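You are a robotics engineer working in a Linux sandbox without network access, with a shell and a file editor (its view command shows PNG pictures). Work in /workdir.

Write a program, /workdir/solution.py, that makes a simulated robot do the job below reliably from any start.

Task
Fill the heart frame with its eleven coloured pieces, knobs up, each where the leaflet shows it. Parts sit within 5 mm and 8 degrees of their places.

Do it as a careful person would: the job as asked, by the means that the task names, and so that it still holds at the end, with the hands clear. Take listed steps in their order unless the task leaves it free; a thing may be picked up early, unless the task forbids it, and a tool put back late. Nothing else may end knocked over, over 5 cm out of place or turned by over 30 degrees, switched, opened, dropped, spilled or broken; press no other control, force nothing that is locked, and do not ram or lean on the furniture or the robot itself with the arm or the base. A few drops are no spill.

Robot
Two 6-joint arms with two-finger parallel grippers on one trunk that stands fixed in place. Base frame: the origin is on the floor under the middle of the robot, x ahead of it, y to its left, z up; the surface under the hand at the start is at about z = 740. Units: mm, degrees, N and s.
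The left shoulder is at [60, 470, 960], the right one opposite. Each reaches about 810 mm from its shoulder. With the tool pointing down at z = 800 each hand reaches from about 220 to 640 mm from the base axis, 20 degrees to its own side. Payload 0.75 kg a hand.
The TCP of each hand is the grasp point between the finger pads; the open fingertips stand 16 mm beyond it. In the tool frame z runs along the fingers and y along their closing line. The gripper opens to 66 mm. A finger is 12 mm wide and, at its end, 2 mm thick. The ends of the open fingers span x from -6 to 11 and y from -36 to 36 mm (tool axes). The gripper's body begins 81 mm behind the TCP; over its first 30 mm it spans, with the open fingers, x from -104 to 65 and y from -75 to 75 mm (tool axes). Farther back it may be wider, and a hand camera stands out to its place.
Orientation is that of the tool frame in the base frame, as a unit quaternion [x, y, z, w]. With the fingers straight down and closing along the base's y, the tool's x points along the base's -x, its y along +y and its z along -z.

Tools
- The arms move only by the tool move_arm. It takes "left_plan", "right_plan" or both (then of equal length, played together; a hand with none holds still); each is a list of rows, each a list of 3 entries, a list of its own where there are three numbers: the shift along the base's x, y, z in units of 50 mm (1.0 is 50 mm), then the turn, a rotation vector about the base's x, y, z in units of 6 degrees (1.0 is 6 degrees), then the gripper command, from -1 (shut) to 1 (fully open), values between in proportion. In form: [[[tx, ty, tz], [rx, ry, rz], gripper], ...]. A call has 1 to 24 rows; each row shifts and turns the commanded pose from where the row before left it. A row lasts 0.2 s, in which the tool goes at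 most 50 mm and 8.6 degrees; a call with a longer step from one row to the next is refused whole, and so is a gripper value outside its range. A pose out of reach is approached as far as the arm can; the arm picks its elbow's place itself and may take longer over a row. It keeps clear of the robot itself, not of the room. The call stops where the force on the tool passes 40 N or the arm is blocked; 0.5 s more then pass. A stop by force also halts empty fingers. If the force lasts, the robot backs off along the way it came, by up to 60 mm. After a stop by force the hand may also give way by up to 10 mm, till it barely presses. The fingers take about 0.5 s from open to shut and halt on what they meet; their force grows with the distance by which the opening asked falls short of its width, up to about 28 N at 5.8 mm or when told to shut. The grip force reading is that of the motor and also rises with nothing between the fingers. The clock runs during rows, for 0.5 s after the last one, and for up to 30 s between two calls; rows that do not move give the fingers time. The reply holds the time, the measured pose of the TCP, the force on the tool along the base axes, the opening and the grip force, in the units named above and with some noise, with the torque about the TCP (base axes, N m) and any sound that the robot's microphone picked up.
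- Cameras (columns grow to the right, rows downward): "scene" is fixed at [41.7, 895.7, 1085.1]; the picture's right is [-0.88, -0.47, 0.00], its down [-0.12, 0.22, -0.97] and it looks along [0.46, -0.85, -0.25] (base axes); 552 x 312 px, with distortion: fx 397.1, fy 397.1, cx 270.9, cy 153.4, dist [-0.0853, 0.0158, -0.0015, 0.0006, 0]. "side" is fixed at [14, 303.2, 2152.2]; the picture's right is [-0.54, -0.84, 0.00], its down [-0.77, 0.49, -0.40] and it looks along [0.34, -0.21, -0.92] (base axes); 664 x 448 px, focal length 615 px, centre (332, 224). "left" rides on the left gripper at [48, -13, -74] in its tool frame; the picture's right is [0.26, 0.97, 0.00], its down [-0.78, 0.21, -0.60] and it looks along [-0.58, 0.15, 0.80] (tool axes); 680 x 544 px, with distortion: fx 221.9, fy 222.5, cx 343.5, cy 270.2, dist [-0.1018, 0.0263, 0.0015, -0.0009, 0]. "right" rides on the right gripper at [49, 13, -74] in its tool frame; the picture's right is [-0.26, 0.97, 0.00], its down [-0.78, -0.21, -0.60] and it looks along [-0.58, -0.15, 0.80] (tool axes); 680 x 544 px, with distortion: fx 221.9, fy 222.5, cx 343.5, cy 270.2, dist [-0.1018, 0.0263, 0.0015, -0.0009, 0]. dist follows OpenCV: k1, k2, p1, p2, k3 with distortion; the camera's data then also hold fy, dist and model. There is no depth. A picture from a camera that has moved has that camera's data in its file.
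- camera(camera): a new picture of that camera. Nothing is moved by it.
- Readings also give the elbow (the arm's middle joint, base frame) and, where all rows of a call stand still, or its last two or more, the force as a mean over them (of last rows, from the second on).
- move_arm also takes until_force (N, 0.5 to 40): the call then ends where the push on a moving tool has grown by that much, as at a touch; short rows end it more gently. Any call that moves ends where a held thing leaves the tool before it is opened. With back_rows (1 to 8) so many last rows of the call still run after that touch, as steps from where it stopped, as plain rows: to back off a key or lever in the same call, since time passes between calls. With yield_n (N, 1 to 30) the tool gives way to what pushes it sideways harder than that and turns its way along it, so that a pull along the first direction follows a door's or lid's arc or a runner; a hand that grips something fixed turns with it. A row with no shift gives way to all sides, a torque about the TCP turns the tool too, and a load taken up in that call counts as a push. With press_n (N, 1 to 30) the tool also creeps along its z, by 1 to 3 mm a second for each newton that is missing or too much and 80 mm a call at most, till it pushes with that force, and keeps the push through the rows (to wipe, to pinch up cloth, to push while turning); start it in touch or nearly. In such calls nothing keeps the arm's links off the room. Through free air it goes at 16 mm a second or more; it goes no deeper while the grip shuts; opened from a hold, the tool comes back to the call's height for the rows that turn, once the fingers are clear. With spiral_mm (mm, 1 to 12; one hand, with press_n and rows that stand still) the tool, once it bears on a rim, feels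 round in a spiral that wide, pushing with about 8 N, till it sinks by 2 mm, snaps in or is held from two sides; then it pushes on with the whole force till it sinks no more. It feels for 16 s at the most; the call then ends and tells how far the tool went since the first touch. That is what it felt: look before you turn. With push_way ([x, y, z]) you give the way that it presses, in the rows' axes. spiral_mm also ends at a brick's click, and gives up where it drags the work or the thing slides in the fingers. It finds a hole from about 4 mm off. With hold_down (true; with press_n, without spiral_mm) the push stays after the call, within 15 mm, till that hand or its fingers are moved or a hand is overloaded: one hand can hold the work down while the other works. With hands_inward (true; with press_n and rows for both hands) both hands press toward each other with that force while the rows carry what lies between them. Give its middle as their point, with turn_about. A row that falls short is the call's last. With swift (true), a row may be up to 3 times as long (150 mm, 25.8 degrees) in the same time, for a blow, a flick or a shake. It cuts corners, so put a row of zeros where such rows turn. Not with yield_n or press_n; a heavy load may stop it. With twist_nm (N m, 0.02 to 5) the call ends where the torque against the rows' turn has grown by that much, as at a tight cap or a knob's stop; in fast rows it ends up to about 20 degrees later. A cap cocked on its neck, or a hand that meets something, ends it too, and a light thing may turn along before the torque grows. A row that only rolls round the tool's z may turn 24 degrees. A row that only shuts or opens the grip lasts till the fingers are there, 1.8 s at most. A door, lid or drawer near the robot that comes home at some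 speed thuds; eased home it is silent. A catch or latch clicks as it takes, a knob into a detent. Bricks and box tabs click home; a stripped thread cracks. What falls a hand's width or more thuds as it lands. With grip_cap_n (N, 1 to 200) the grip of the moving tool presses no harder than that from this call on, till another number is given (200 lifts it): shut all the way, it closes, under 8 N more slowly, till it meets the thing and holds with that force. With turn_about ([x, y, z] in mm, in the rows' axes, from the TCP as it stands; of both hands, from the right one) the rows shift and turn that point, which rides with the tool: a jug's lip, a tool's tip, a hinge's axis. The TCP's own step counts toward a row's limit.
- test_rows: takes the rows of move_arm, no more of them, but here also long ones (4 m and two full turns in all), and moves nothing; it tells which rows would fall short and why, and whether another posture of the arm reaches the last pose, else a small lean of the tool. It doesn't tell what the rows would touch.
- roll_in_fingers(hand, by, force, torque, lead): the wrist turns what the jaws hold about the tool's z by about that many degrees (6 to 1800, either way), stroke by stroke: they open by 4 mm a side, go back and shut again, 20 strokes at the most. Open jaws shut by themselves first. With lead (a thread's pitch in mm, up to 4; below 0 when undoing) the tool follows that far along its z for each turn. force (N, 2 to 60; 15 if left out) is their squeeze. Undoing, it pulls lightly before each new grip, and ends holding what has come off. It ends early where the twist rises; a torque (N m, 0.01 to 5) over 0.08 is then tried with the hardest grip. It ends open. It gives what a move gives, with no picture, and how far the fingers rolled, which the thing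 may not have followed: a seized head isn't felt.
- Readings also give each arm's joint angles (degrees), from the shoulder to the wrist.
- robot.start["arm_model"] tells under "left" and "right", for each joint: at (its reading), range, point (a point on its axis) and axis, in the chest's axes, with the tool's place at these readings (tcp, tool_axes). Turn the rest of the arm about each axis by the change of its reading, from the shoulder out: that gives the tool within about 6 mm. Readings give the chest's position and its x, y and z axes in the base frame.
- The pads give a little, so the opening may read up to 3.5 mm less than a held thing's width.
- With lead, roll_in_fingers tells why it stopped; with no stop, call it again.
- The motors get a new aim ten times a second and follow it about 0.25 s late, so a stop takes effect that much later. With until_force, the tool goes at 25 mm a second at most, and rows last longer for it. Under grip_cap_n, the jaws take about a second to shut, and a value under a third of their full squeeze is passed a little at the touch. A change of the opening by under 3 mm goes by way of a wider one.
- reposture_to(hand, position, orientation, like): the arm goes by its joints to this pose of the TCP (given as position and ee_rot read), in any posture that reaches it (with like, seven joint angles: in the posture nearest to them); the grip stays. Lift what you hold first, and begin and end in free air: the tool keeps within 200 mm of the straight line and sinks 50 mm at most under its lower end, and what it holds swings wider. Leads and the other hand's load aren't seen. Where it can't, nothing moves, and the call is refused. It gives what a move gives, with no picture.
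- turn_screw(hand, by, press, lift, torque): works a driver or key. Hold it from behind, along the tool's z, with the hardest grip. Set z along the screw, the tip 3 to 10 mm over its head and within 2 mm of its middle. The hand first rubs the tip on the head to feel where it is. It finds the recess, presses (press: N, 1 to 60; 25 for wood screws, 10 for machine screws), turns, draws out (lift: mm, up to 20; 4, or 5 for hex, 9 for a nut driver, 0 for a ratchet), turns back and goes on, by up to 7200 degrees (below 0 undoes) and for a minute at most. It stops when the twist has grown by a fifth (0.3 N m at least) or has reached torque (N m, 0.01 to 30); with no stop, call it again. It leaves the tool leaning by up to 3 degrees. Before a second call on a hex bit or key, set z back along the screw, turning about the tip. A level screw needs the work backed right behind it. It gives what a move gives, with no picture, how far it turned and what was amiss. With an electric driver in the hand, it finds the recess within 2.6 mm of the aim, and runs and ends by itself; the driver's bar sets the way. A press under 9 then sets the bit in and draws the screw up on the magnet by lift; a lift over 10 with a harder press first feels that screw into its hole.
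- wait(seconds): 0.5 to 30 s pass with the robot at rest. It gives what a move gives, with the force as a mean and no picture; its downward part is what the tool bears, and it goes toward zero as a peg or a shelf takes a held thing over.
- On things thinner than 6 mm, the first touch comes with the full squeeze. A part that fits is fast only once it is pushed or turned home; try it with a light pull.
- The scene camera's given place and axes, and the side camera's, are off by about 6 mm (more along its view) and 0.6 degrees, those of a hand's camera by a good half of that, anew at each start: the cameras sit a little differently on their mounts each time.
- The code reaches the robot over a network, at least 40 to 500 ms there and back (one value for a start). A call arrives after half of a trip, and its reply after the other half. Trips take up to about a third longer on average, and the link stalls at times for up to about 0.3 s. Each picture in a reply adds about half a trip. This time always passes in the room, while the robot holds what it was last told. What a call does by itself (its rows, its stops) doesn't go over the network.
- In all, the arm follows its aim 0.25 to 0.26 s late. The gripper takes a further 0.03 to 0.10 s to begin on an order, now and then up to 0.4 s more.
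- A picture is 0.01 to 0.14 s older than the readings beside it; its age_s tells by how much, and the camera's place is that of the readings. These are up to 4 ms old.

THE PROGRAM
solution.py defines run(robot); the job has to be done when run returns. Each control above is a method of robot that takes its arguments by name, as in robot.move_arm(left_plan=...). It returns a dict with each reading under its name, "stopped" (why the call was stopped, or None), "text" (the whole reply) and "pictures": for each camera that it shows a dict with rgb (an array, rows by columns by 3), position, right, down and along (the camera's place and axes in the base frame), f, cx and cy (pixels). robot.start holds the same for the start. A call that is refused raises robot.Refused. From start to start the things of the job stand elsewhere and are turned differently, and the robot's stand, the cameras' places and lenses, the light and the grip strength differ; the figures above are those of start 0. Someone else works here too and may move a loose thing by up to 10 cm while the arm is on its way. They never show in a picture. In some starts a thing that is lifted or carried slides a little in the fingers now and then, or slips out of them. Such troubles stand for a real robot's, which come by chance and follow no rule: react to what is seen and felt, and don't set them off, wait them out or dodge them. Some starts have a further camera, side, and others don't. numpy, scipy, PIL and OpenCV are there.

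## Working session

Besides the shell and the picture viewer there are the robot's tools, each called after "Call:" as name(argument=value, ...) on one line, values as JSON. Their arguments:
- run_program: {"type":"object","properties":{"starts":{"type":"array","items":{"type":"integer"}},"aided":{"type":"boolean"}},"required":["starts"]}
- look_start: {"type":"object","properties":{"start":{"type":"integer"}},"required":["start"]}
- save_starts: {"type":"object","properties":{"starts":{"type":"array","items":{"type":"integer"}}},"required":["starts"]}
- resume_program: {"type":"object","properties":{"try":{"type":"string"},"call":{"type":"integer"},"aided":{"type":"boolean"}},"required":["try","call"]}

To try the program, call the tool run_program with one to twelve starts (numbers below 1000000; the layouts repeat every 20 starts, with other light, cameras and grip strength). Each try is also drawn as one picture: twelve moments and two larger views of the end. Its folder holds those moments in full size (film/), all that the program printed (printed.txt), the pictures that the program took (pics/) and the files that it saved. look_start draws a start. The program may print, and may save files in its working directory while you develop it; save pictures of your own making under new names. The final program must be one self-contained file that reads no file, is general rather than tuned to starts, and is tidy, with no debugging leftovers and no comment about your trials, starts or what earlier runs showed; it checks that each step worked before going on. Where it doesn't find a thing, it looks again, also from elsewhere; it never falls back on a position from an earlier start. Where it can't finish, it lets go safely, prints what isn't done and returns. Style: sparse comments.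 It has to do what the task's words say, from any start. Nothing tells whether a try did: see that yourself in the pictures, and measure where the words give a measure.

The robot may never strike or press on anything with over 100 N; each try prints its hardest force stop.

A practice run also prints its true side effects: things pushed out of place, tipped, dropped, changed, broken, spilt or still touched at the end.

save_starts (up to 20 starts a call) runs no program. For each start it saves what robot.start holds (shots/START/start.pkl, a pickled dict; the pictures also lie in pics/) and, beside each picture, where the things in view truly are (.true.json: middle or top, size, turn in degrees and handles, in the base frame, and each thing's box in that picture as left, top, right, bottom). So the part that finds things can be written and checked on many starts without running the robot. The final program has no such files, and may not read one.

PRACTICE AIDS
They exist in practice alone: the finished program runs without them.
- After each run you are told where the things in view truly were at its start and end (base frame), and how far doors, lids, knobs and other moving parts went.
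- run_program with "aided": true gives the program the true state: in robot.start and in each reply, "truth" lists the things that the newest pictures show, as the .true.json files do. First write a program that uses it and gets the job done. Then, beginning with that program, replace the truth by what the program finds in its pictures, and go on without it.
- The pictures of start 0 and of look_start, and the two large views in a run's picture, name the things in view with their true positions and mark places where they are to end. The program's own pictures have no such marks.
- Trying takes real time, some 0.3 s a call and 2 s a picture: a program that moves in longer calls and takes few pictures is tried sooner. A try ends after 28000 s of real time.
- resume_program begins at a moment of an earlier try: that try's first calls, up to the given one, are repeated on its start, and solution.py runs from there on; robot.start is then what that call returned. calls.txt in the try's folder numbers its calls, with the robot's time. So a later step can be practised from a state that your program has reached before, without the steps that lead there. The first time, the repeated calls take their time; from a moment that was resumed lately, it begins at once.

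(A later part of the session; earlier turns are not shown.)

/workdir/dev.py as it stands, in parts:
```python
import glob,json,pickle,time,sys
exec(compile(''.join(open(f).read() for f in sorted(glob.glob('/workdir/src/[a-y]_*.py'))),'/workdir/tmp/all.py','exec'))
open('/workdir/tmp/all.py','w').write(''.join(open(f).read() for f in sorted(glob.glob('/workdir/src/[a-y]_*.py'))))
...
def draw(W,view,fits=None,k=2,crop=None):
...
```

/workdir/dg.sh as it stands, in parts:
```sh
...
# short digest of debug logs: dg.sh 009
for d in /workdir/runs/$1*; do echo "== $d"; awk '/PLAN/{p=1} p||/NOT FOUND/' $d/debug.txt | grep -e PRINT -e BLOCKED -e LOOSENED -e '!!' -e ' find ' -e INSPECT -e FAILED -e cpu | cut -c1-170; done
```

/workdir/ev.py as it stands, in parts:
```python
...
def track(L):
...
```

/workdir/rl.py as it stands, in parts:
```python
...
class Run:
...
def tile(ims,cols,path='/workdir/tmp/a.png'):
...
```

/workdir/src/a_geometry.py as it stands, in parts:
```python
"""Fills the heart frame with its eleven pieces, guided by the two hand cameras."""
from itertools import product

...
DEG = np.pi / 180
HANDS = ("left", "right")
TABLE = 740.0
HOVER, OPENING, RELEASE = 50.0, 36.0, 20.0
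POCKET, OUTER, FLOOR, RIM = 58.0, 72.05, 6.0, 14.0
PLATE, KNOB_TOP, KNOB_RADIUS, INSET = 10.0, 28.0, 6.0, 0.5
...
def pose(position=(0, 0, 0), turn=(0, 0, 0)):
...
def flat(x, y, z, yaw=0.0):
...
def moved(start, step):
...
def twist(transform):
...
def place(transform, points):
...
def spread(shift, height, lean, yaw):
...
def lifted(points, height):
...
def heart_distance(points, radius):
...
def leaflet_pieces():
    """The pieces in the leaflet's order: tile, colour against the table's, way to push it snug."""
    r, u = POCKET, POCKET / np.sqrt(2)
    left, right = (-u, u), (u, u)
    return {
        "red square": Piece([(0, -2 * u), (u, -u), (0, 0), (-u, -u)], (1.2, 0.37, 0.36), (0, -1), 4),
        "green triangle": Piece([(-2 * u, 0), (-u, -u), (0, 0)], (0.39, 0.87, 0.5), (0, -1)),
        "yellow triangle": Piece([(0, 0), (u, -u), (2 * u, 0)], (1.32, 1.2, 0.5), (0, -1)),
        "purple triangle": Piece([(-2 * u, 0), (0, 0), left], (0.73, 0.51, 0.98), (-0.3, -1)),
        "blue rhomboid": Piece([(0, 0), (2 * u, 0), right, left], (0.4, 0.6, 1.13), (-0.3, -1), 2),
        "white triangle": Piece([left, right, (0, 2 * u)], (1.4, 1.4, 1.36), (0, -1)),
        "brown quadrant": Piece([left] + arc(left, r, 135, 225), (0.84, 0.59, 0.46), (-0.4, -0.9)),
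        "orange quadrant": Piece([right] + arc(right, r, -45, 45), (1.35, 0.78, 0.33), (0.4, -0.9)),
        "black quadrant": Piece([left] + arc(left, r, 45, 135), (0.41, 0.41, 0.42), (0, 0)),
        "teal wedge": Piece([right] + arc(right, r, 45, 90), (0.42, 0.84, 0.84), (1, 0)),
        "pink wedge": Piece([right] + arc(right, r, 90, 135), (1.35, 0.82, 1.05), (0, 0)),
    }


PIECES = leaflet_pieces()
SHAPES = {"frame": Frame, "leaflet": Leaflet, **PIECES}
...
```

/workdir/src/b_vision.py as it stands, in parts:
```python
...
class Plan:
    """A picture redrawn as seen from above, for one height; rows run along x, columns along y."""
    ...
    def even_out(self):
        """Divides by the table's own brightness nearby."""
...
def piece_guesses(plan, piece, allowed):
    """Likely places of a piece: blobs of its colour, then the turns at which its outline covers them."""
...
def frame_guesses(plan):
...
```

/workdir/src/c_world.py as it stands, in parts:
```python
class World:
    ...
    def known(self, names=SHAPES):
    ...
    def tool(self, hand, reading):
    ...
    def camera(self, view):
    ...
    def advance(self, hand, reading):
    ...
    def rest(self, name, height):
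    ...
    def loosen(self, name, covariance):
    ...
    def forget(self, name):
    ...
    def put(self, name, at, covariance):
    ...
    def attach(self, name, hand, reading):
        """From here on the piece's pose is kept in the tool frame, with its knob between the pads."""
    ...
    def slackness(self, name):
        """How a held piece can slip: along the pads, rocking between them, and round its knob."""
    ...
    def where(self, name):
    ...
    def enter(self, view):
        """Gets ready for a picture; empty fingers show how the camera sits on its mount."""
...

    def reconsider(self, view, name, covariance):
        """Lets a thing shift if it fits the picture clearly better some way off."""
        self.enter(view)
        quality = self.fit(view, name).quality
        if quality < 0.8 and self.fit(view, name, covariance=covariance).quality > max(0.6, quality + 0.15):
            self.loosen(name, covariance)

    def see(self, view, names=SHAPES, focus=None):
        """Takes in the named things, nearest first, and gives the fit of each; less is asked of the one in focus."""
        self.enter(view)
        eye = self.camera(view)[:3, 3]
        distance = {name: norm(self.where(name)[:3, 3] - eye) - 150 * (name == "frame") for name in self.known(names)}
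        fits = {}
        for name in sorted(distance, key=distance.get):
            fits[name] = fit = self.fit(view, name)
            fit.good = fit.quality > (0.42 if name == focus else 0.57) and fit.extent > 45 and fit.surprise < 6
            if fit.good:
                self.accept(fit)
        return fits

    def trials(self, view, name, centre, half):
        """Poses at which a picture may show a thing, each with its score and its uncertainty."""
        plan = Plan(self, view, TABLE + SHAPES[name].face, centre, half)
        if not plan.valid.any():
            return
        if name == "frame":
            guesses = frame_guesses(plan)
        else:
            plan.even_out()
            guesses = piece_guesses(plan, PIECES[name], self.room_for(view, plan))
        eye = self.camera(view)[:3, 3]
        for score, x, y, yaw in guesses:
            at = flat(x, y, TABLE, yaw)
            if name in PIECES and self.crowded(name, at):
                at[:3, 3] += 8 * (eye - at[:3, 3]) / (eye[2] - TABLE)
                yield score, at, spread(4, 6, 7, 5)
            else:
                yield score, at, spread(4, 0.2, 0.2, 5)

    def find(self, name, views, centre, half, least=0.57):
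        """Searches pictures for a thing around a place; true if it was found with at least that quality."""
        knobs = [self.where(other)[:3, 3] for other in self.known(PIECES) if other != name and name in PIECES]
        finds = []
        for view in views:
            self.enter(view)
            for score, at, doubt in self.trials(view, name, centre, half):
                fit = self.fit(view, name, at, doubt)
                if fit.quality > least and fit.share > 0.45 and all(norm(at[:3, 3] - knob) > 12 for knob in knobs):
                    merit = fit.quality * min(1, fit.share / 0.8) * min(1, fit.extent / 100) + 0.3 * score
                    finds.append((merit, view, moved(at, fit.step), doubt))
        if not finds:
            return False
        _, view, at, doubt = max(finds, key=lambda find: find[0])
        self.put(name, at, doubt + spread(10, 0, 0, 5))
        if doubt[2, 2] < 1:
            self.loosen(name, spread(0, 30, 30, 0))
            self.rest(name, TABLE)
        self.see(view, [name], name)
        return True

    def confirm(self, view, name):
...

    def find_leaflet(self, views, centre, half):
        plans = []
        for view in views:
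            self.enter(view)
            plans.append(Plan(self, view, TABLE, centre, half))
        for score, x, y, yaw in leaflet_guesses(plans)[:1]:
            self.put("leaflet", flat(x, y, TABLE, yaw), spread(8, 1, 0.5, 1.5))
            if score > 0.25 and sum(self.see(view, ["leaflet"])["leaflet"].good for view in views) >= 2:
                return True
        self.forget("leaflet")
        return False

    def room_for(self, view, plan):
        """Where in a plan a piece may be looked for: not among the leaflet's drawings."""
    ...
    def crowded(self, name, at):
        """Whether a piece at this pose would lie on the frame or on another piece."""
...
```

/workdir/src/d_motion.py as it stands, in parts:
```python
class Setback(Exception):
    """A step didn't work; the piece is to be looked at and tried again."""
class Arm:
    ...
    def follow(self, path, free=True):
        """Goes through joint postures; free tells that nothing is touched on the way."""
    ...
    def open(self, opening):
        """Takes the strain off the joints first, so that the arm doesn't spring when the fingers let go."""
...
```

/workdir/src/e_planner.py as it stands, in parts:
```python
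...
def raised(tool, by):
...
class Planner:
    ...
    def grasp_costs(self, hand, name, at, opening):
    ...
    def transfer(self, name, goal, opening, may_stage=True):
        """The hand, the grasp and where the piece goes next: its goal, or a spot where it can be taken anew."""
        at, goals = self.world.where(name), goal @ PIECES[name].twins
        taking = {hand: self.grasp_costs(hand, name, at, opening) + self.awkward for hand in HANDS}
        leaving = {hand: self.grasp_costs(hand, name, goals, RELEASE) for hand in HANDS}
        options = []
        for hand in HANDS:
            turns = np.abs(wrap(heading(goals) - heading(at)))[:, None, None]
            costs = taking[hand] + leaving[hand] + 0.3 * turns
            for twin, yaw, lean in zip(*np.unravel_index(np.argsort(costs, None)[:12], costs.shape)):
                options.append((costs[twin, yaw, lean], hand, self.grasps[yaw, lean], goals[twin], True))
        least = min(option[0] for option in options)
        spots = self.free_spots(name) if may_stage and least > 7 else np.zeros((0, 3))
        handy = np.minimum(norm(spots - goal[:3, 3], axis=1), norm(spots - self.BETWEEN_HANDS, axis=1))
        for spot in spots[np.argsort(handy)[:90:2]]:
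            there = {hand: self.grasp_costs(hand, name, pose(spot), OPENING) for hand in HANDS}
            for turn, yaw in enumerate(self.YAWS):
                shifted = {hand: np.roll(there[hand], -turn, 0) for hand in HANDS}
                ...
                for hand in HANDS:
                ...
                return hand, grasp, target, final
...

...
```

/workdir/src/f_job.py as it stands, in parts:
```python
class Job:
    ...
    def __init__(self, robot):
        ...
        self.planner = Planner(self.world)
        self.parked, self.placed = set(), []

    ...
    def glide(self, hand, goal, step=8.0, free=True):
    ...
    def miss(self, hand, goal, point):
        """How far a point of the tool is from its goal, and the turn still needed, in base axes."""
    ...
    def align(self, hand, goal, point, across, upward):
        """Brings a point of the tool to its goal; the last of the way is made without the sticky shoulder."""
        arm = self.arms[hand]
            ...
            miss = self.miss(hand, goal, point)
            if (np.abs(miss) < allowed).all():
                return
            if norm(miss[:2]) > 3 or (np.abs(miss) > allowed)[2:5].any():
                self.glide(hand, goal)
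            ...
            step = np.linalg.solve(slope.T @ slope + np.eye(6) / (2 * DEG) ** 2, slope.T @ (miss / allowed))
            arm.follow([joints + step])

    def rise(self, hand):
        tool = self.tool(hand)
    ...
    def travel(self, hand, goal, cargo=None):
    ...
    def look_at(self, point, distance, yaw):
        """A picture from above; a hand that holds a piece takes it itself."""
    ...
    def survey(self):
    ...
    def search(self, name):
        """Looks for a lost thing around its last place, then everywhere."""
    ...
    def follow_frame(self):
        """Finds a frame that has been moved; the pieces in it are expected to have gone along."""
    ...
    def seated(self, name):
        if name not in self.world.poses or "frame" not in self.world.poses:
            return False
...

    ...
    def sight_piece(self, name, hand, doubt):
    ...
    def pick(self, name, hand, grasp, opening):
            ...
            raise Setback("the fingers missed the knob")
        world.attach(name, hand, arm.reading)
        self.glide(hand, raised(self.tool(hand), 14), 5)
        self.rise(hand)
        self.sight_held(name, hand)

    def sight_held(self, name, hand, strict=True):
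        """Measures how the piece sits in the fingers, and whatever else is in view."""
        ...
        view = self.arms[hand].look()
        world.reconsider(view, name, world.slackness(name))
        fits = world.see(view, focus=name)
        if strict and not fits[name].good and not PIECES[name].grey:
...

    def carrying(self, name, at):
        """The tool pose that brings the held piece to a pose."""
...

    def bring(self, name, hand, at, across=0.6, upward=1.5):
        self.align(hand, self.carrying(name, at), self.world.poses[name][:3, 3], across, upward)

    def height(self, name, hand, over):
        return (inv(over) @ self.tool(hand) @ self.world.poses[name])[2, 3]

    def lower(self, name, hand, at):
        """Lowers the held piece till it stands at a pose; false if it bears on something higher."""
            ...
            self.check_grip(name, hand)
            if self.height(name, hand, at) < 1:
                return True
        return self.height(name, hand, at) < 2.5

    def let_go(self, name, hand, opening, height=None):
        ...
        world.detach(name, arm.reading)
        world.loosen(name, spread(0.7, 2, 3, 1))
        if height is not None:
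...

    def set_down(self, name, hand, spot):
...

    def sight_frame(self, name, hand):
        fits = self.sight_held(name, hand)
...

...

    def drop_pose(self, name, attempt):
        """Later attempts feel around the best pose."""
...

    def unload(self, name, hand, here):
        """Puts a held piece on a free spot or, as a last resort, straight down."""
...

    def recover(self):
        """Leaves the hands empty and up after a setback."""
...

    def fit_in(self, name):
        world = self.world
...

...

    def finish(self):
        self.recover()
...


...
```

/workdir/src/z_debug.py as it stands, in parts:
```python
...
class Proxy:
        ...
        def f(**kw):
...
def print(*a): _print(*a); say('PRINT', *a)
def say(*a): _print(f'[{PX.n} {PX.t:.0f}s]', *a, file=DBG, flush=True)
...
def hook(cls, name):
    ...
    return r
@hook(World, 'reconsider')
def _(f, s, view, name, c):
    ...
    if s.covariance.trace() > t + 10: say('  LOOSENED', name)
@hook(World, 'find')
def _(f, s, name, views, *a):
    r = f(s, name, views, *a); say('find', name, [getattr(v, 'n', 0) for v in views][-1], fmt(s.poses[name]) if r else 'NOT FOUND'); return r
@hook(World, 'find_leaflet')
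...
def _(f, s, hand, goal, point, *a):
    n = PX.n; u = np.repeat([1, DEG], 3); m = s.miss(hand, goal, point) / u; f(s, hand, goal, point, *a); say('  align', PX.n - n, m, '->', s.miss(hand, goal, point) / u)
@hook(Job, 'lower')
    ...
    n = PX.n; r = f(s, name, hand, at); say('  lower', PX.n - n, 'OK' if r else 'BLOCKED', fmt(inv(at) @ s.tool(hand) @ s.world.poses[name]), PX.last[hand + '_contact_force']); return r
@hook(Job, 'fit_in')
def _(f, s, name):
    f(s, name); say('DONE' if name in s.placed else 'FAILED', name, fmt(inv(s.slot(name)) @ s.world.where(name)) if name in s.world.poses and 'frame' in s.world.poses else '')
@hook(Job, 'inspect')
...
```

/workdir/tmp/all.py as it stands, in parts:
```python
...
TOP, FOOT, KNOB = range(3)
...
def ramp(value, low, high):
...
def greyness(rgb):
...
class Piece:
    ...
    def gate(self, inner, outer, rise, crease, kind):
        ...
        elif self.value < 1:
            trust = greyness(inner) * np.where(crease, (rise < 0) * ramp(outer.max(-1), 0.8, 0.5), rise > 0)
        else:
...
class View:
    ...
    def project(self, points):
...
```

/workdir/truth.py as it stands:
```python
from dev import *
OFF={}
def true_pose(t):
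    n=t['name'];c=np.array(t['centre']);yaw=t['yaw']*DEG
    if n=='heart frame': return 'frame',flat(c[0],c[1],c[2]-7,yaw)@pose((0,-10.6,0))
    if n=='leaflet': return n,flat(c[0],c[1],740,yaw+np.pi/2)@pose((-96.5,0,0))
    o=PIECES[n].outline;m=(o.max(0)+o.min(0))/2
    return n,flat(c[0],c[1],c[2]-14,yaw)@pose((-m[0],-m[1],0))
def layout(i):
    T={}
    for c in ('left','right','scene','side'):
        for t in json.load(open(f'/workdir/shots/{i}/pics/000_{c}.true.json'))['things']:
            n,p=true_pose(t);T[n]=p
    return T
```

View /workdir/tmp/a.png

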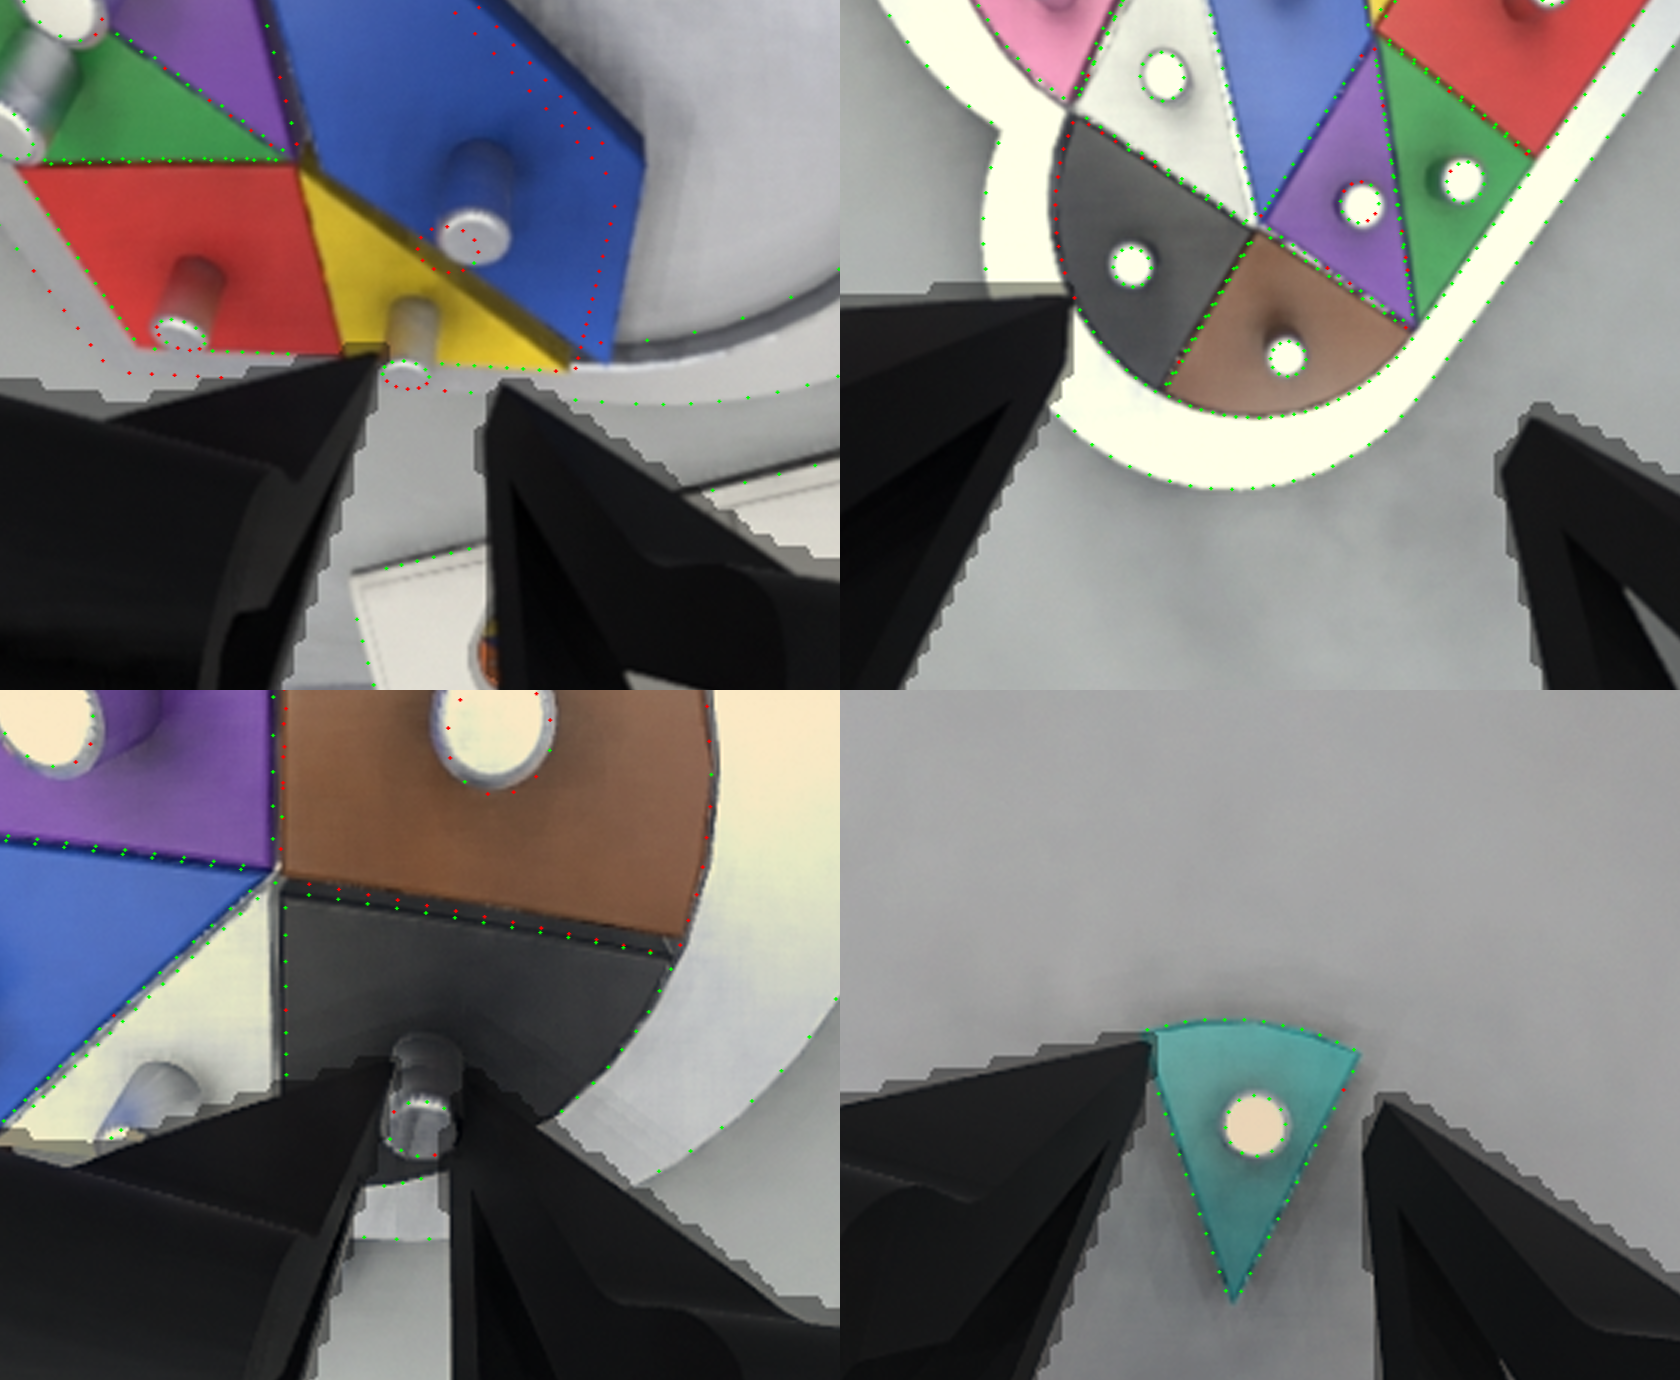

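```bash
cd /workdir && cat > ed.py <<'EOF'
def sub(f,a,b):
    s=open(f).read(); assert s.count(a)==1,(f,a,s.count(a)); open(f,'w').write(s.replace(a,b))
def between(f,a,b,new):
    s=open(f).read(); i=s.index(a); j=s.index(b,i) if b else len(s); open(f,'w').write(s[:i]+new+s[j:])
G,V,W,M,P,J,Z=['/workdir/src/'+n for n in 'a_geometry.py b_vision.py c_world.py d_motion.py e_planner.py f_job.py z_debug.py'.split()]
EOF
cp -r src tmp/src_009; python3 - <<'EOF'
from ed import *
between(W,"    def reconsider(self","    def see(self",'''    def shifted(self, view, name, covariance):
        """Whether a thing fits the picture clearly better some way off."""
        self.enter(view)
        quality = self.fit(view, name).quality
        return quality < 0.8 and self.fit(view, name, covariance=covariance).quality > max(0.6, quality + 0.15)

''')
between(W,"    def trials(self","    def find_leaflet",'''    def trials(self, view, name, centre, half):
        """Poses at which a picture may show a thing: lying flat or, where it is crowded, propped up."""
        plan = Plan(self, view, TABLE + SHAPES[name].face, centre, half)
        if not plan.valid.any():
            return
        if name == "frame":
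            yield from ((score, flat(x, y, TABLE, yaw), False) for score, x, y, yaw in frame_guesses(plan))
            return
        plan.even_out()
        eye = self.camera(view)[:3, 3]
        for score, x, y, yaw in piece_guesses(plan, PIECES[name], self.room_for(view, plan)):
            at = flat(x, y, TABLE, yaw)
            ray = (eye - at[:3, 3]) / (eye[2] - TABLE)
            inside = "frame" in self.poses and heart_distance((inv(self.poses["frame"]) @ at)[:2, 3], POCKET) < 0
            yield score, pose(FLOOR * inside * ray) @ at, False
            if self.crowded(name, at):
                yield from ((score, pose(height * ray) @ at, True) for height in (8, 18))

    def find(self, name, views, centre, half, least=0.57):
        """Searches pictures for a thing around a place; true if it was found with at least that quality."""
        others = [self.where(other)[:3, 3] for other in self.known(PIECES) if other != name and name in PIECES]
        finds = []
        for view in views:
            self.enter(view)
            for score, at, propped in self.trials(view, name, centre, half):
                fit = self.fit(view, name, at, spread(4, 5, 9, 5) if propped else spread(4, 0.2, 0.2, 5))
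                quality = fit.quality - 0.12 * propped
                if quality > least and fit.share > 0.45 and all(norm(at[:3, 3] - other) > 12 for other in others):
                    merit = quality * min(1, fit.share / 0.8) * min(1, fit.extent / 100) + 0.3 * score
                    finds.append((merit, view, moved(at, fit.step), None if propped else at[2, 3]))
        if not finds:
            return False
        _, view, at, height = max(finds, key=lambda find: find[0])
        self.put(name, at, spread(10, 6, 7, 7))
        if height is not None:
            self.rest(name, height)
        self.see(view, [name], name)
        return True

    def confirm(self, view, name):
        """Follows a piece that fits clearly better elsewhere, and forgets one that doesn't fit at all."""
        self.enter(view)
        quality, leeway = self.fit(view, name).quality, spread(4, 0, 0, 6)
        if quality < 0.72 and self.shifted(view, name, leeway):
            self.loosen(name, leeway)
            quality = self.fit(view, name).quality
        if quality < 0.72:
            self.find(name, [view], self.poses[name][:2, 3], (160, 160), max(0.57, quality + 0.15))
        if not self.see(view, focus=name)[name].good:
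            self.forget(name)

''')
sub(P,"leaving = {hand: self.grasp_costs(hand, name, goals, RELEASE) for hand in HANDS}","leaving = {hand: 2 * self.grasp_costs(hand, name, goals, RELEASE) for hand in HANDS}")
between(P,"    def drop_pose(self","",'''    def gaps(self, name, poses, neighbours):
        """The room between a piece at some poses and each of its neighbours."""
        piece, gaps = PIECES[name], []
        for other in neighbours:
            relative, shape = inv(self.world.where(other)) @ poses, PIECES[other]
            pairs = ((place(relative, lifted(piece.outline, 0)), shape.sides),
                     (place(inv(relative), lifted(shape.outline, 0)), piece.sides))
            gaps.append(np.max([(corners[..., :2] @ sides[:, :2].T + sides[:, 2]).min(-2).max(-1)
                                for corners, sides in pairs], 0))
        return gaps

    def drop_pose(self, name, slot, neighbours):
        """The pose near a slot that leaves the most room to the rim and to the pieces that are in."""
        shifts = np.arange(-3, 3.1, 0.25)
        steps = np.array(list(product(shifts, shifts, np.array([-1, -0.5, 0, 0.5, 1]) * DEG)))
        trials = slot @ flat(steps[:, 0], steps[:, 1], 0, steps[:, 2])
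        corners = place(inv(self.world.poses["frame"]) @ trials, lifted(PIECES[name].outline, 0))
        gaps = np.minimum([INSET - heart_distance(corners, POCKET).max(1), *self.gaps(name, trials, neighbours)], 2.5)
        merit = gaps.min(0) + 0.2 * gaps.sum(0) - 0.03 * np.square(steps * (1, 1, 2 / DEG)).sum(1)
        return trials[merit.argmax()]
''')
sub(J,"self.parked, self.placed = set(), []","self.parked, self.placed, self.in_the_way = set(), set(), set()")
sub(J,'''the last of the way is made without the sticky shoulder."""''','''the last of the way is made without the sticky shoulder."""''')
sub(J,"""            if (np.abs(miss) < allowed).all():
                return
""","""            if (np.abs(miss) < allowed).all():
                break
""")
sub(J,"""            arm.follow([joints + step])
""","""            arm.follow([joints + step])
        return (np.abs(self.miss(hand, goal, point)) < 1.5 * allowed).all()
""")
sub(J,"""        if name not in self.world.poses or "frame" not in self.world.poses:""","""        if len(self.world.known([name, "frame"])) < 2 or name in self.in_the_way:""")
sub(J,"""        world.attach(name, hand, arm.reading)
""","""        world.attach(name, hand, arm.reading)
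        self.in_the_way.discard(name)
""")
sub(J,"""        world.reconsider(view, name, world.slackness(name))
""","""        if world.shifted(view, name, world.slackness(name)):
            world.loosen(name, world.slackness(name))
""")
between(J,"    def bring(self","    def height(self","")
sub(J,"world.loosen(name, spread(0.7, 2, 3, 1))","world.loosen(name, spread(1.2, 2, 3, 1.5))")
between(J,"    def sight_frame(self","    def unload(self",'''    def frame_stayed(self, fits):
        """Judges by the frame and the pieces in it; a frame that has gone is looked for."""
        shown = [fits[name] for name in self.world.known(["frame", *self.placed]) if fits[name].extent > 45]
        if sum((fit.quality - 0.55) * fit.extent for fit in shown) >= 0:
            return True
        self.world.forget("frame")
        self.follow_frame()
        return False

    def sight_frame(self, name, hand):
        if not self.frame_stayed(self.sight_held(name, hand)):
            raise Setback("the frame wasn't where it was")

    def line_up(self, name, hand, attempt):
        """Brings the held piece just over its gap and gives the pose to go down to; later attempts feel around."""
        world = self.world
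        reach = 0 if attempt < 2 else 0.5 * attempt ** 0.7
        aside = pose((reach * np.cos(2.4 * attempt), reach * np.sin(2.4 * attempt), 0))

        def over(height):
            return raised(self.planner.drop_pose(name, self.slot(name), world.known(self.placed)) @ aside, height)

        self.glide(hand, self.carrying(name, over(PLATE + 5.5)))
        for _ in range(4):
            self.sight_frame(name, hand)
            before = self.tool(hand)
            there = self.align(hand, self.carrying(name, over(PLATE + 4)), world.poses[name][:3, 3], 0.6, 2.3)
            if there and norm((self.tool(hand) - before)[:2, 3]) < 2.5:
                break
        return over(4)

    def snug(self, name, hand):
        """Slides a piece that has entered its gap against its neighbours, and sets it on the floor."""
        slot = self.slot(name)
        push = self.world.poses["frame"][:3, :2] @ PIECES[name].snug
        height = min(2.5, self.offset(name, hand, slot)[2] - 0.5)
        self.glide(hand, self.carrying(name, raised(pose(3 * push) @ slot, height)), 2, free=False)
        return self.lower(name, hand, pose(push) @ slot @ pose(self.offset(name, hand, slot) * (1, 1, 0)))

    def insert(self, name, hand, target):
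        world = self.world
        self.travel(hand, self.carrying(name, raised(target, HOVER - FLOOR)), name)
        self.sight_frame(name, hand)
        for attempt in range(6):
            down = self.lower(name, hand, self.line_up(name, hand, attempt)) and self.snug(name, hand)
            world.loosen("frame", spread(0.3, 0, 0, 0.1))
            for other in world.known(self.placed):
                world.loosen(other, spread(0.6, 0, 0, 0.7))
            if down:
                self.let_go(name, hand, RELEASE, TABLE + FLOOR)
                self.arms[hand].grip = 1
                self.rise(hand)
                self.sight_piece(name, hand, spread(0.5, 0, 0, 0.5))
                return
            self.glide(hand, raised(self.tool(hand), 16), 5)
            world.loosen(name, 0.1 * world.slackness(name))
        self.blame_neighbour(name)
        raise Setback("it doesn't go in")

    def blame_neighbour(self, name):
        """The piece that reaches farthest into the gap is to be set anew."""
        neighbours = world_known = self.world.known(self.placed)
        gap, worst = min(zip(self.planner.gaps(name, self.slot(name), neighbours), neighbours), default=(1, None))
        if gap < 0:
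            self.placed.remove(worst)
            self.in_the_way.add(worst)

'''.replace(" = world_known",""))
sub(J,"""    def height(self, name, hand, over):
        return (inv(over) @ self.tool(hand) @ self.world.poses[name])[2, 3]""","""    def offset(self, name, hand, at):
        return (inv(at) @ self.tool(hand) @ self.world.poses[name])[:3, 3]""")
sub(J,"self.height(name, hand, at) < 1:","self.offset(name, hand, at)[2] < 1:")
sub(J,"self.height(name, hand, at) < 2.5","self.offset(name, hand, at)[2] < 2.5")
between(J,"    def fit_in(self","    def finish(self",'''    def advance(self, name):
        """One step for a piece: into its place, or to a spot from where it can get there."""
        world = self.world
        if "frame" not in world.poses:
            self.follow_frame()
        if name not in world.poses:
            self.search(name)
        if not self.seated(name):
            opening = RELEASE + 4 if world.crowded(name, world.where(name)) else OPENING
            hand, grasp, target, final = self.planner.transfer(name, self.slot(name), opening)
            self.pick(name, hand, grasp, opening)
            if final:
                self.insert(name, hand, target)
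            else:
                self.set_down(name, hand, target)
        if self.seated(name):
            self.placed.add(name)

    def inspect(self):
        """Looks at the frame from two sides, and closely at each piece that isn't plainly in its place."""
        world, plain = self.world, set()
        for yaw in (-50, 50):
            view = self.look_at(place(world.poses["frame"], np.array([(0, 12, 0)]))[0, :2], 230, yaw * DEG)
            fits = world.see(view)
            if self.frame_stayed(fits):
                plain |= {name for name in self.placed - plain
                          if fits[name].good and not world.shifted(view, name, spread(3, 4, 5, 4))}
        for name in sorted(self.placed - plain):
            world.confirm(self.look_at(world.where(name)[:2, 3], 170, 0), name)
        self.placed = {name for name in PIECES if self.seated(name)}

    def fill(self):
        tries = Counter()
        while due := [name for name in PIECES if name not in self.placed and tries[name] < 8]:
            tries[due[0]] += 1
            try:
                self.advance(due[0])
            except Setback as setback:
                print(f"{due[0]}: {setback}")
                self.recover()

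    def work(self):
        self.survey()
        for _ in range(3):
            self.fill()
            if "frame" in self.world.poses:
                self.inspect()
            if len(self.placed) == len(PIECES):
                return

''')
sub(G,"from itertools import product","from collections import Counter\nfrom itertools import product")
between(Z,"@hook(World, 'reconsider')","@hook(World, 'find')",'''@hook(World, 'shifted')
def _(f, s, view, name, c):
    r = f(s, view, name, c)
    if r: say('  LOOSENED', name)
    return r
''')
sub(Z,"r = f(s, name, views, *a); say('find',","r = f(s, name, views, *a); say('find' if r or len(a) < 3 else 'norival',")
sub(Z,"f(s, hand, goal, point, *a); say('  align', PX.n - n, m, '->', s.miss(hand, goal, point) / u)","r = f(s, hand, goal, point, *a); say('  align', PX.n - n, m, '->', s.miss(hand, goal, point) / u); return r")
sub(Z,"@hook(Job, 'fit_in')","@hook(Job, 'advance')")
sub(Z,"else 'FAILED'","else 'STAGED'")
EOF
sed -i 's/-e FAILED //; s/ -e cpu//' dg.sh; ./build.sh; python3 t2.py; cat > t4.py <<'EOF'
from rl import *
for d,n,name in (('31',252,'blue rhomboid'),('25',315,'black quadrant'),('44',352,'black quadrant'),('26',358,'black quadrant'),('31',102,'green triangle'),('25',20,'red square'),('31',352,'orange quadrant'),('27',450,'white triangle'),('27',448,'white triangle')):
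    R=Run(d);W,v=R.at(n)
    from ev import track,offs
    T=track(R.L)[n];near=(W.poses['frame']@inv(T['frame'])@T[name]);W.forget(name);t=time.time()
    ok=W.find(name,[v],near[:2,3],(160,160));print(d,n,name,ok,twist(inv(near)@W.poses[name])/np.repeat([1,DEG],3) if ok else '',round(time.time()-t,1))
EOF
python3 t4.py
```

```text
0   r20 l5 l10 r25 l10 r20 r30>l0 l25 l10 l0>l30 r15 2
1 L r25 l0 l0 r-25 l-5 r-10 r-30 l-25>l0 l20 l-10 r0 3
2   r0 l10 l30 r20 l30 r-20 r0>l-20 l0>r0 l30 l0>r-15 r15 3
3   r-5 l15 l0>r5 r20 l0>r20 r-25 r30 l30>r5 l35 l0>r-15 r-20 5
4   r15 l20 l10 r30>l0 l-15 r30 r0>l15 l15>r-15 l10 l-30 r25 4
5 L r0 l0 l-15 r-20 l-15 r-20 r30 l30 l10 l30 r15 1
6 L r0 l0 l15 r-5 l15 r0 r-20 l-15>r-10 l10 l0>r-10 r0 3
7   r15 l0 l10 r0>l25 l10 r30 r0>l-25 l20>r-15 l10 l30 r-5>l25 4
8   r25 l25 l-10 r-10 l5 r-10 r0 l0 l-15 l0 r10 0
9 L r5 l-15 l30 r20 l30 r-20 r30 l20>r0 l30 l0>r-10 r-15 4
10   r10 l25>r-15 r30 r-25 l-5>r5 r15 r30 l-15>r-5 l0>r30 l0>r10 r15 4
11 L r0 l-5>l35 l0>r-10 r0 l0>r25 r-5 r0 l-25>r20 l15 l30 r15 5
12 L r0 l20 r25 r-5 l0>l35 r0 r-10 l0>r0 l0>r-10 l0>r0 r0 5
13 L r15 l-25 r30 r-5 l0>r0 r5 r15 l0>r0 l30 l0>r-5 r-10 4
14 L r0 l-15 r-25 r0 l-25 r-10 r-5 l15>r20 l-20 l-5>r10 r0 3
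15   r-5 l-25>r25 l-20 r0 l25 r-5 r0 l20 l-20>r25 r-25 r-5 2
16 L r0 l-20 r25 r-10 l0>r-10 r-10 r20 l30>r0 l30 l0>r0 r-15 4
17 L r0 l0 l10 r20 l15 r-20 r30 l30 l10 l-5>l30 r-15 4
18 L r0 l-15 l30 r0 l30 r-5 r-10 l25>r30 r-20 r30 r20 5
19 L r-5 l-20 l30 r-25 l30 r20 r0>l15 l0>r-5 l30 l-5>r15 r20 5
31 252 blue rhomboid True [-0.97  0.98  0.14  0.05  0.04 -0.07] 0.7
25 315 black quadrant True [ 1.5   0.38  6.34 -4.08  0.62  0.37] 0.4
44 352 black quadrant True [-1.28 -0.42  3.55 -0.12  3.26 -0.2 ] 0.6
26 358 black quadrant True [-2.11  0.66  8.7  -4.83  2.03  0.17] 0.5
31 102 green triangle True [ 1.98 -1.19  0.35 -2.46 -0.73 -0.78] 0.4
25 20 red square True [ 2.12 -2.29  0.01  0.    0.   -0.44] 0.5
31 352 orange quadrant True [-0.36 -0.44  0.04  0.    0.04 -0.58] 0.3
27 450 white triangle True [ 0.1  -0.32  0.22  0.04 -0.06  0.75] 0.5
27 448 white triangle False  0.5
```

```bash
cd /workdir && cat > t5.py <<'EOF'
from rl import *
from ev import track,offs
ims=[]
for a in sys.argv[2:]:
    d,n=a.split(':');n=int(n);name=[p for p in PIECES if p.startswith(sys.argv[1])][0]
    R=Run(d);W,v=R.at(n);T=track(R.L)[n];near=(W.poses['frame']@inv(T['frame'])@T[name]);W.put(name,near,spread(1,.1,.1,1));F=W.see(v,focus=name)
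    W.put(name,W.poses[name],spread(.1,.1,.1,.1));g=W.fit(v,name,covariance=spread(4,5,9,5))
    print(a,round(F[name].quality,2),'free',round(g.quality,2),g.step/np.repeat([1,DEG],3))
    c=v.project(place(inv(W.camera(v)),W.poses[name][None,:3,3]))[0].astype(int).clip(100,(580,444));ims.append(draw(W,v,k=4,crop=(c[0]-100,c[1]-90,c[0]+100,c[1]+90)))
tile(ims,2)
EOF
python3 t5.py black 25:315 44:352 26:358 27:450
```

```text
25:315 0.59 free 0.87 [ 0.88 -1.37  6.84 -2.98 -1.57  0.51]
44:352 0.63 free 0.91 [ 0.23 -2.22  3.44  0.2   3.25  0.59]
26:358 0.55 free 0.84 [-1.77 -0.44  7.99 -4.97  1.76  1.15]
27:450 0.71 free 0.9 [-1.25 -2.61  8.85  0.68 -2.7   1.35]
```

View /workdir/tmp/a.png

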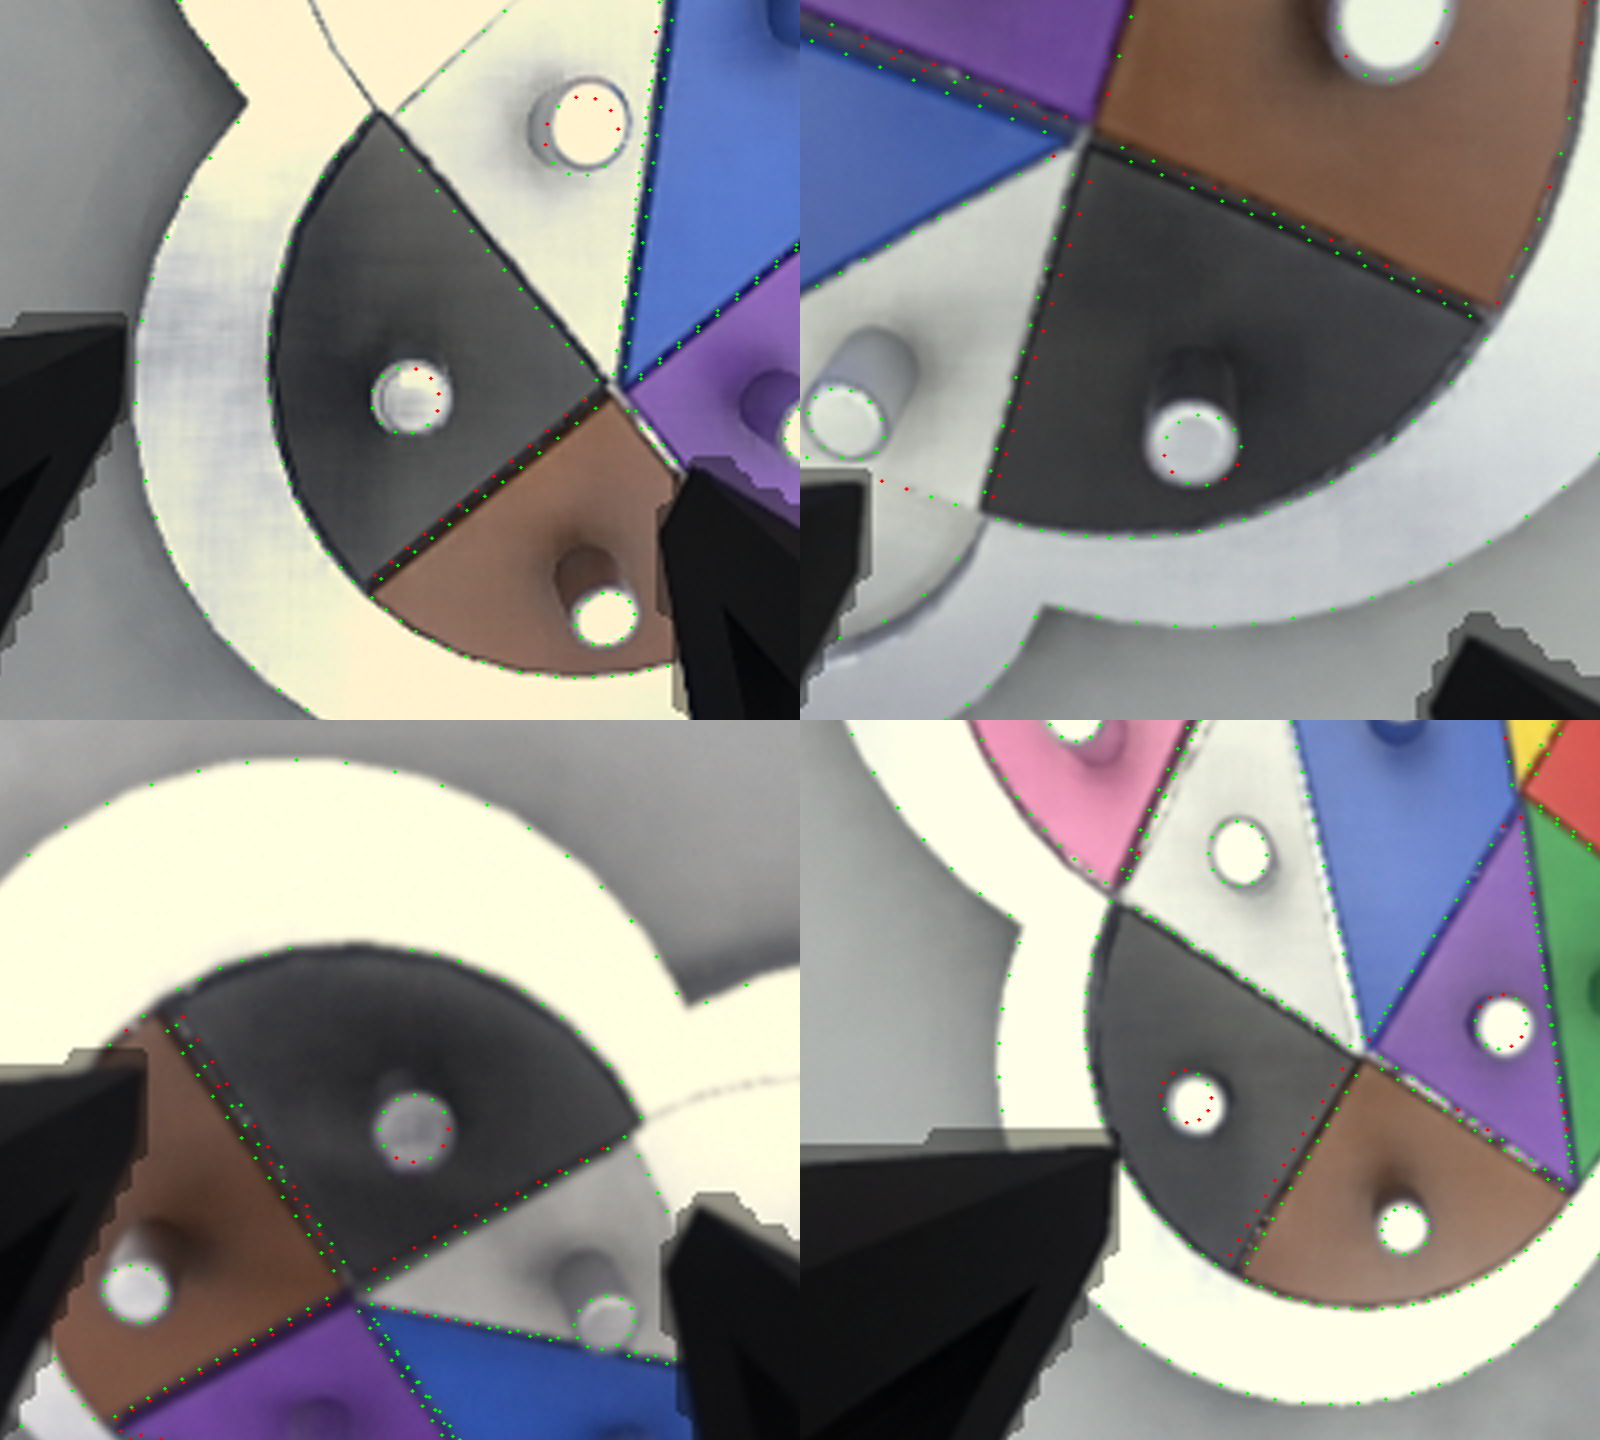

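```bash
cd /workdir && python3 - <<'EOF'
from ed import *
sub(G,"""            trust = greyness(inner) * np.where(crease, (rise < 0) * ramp(outer.max(-1), 0.8, 0.5), rise > 0)""",
"""            trust = greyness(inner) * np.where(rise < 0, ramp(outer.max(-1), 0.8, 0.5) * (kind == TOP), ~crease)""")
EOF
python3 t5.py black 25:315 44:352 26:358 27:450 27:448 28:384 29:423 30:449 31:510; python3 t5.py white 25:315 44:352 26:358 27:450 27:448 28:384 29:423 30:449 31:510 26:451 21:401 21:399
```

```text
25:315 0.87 free 0.88 [ 1.05  0.06  2.06  3.25 -0.54 -0.33]
44:352 0.77 free 0.91 [ 0.05 -2.03  3.38  0.17  3.22  0.55]
26:358 0.67 free 0.84 [-3.55  0.62  7.91 -4.96  1.71  0.51]
27:450 0.84 free 0.88 [ 0.24 -0.26  3.31  3.05 -3.16 -0.31]
27:448 0.86 free 0.89 [ 0.53 -0.97  1.87 -0.87 -2.71 -0.63]
25:315 0.83 free 0.85 [ 0.84 -0.89 -3.36 -0.31  1.23 -0.27]
44:352 0.78 free 0.78 [ 0.54  0.45 -1.    0.06 -0.21 -0.12]
26:358 0.86 free 0.86 [ 0.06  0.27  0.67  0.07 -0.25  0.16]
27:450 0.82 free 0.91 [ 0.41 -1.01  9.74 -3.51 -3.39  1.54]
27:448 0.94 free 0.95 [-0.03 -0.42  1.26  0.36 -0.35 -0.04]Traceback (most recent call last):
  File "/workdir/t5.py", line 6, in <module>
    R=Run(d);W,v=R.at(n);T=track(R.L)[n];near=(W.poses['frame']@inv(T['frame'])@T[name]);W.put(name,near,spread(1,.1,.1,1));F=W.see(v,focus=name)
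                 ~~~~^^^
  File "/workdir/rl.py", line 15, in at
    _,h,r,w,snap=s.sees[n];return s.world(snap),View(h,s.pic(n),r,w)
                 ~~~~~~^^^
KeyError: 384
Traceback (most recent call last):
  File "/workdir/t5.py", line 6, in <module>
    R=Run(d);W,v=R.at(n);T=track(R.L)[n];near=(W.poses['frame']@inv(T['frame'])@T[name]);W.put(name,near,spread(1,.1,.1,1));F=W.see(v,focus=name)
                 ~~~~^^^
  File "/workdir/rl.py", line 15, in at
    _,h,r,w,snap=s.sees[n];return s.world(snap),View(h,s.pic(n),r,w)
                 ~~~~~~^^^
KeyError: 384
```

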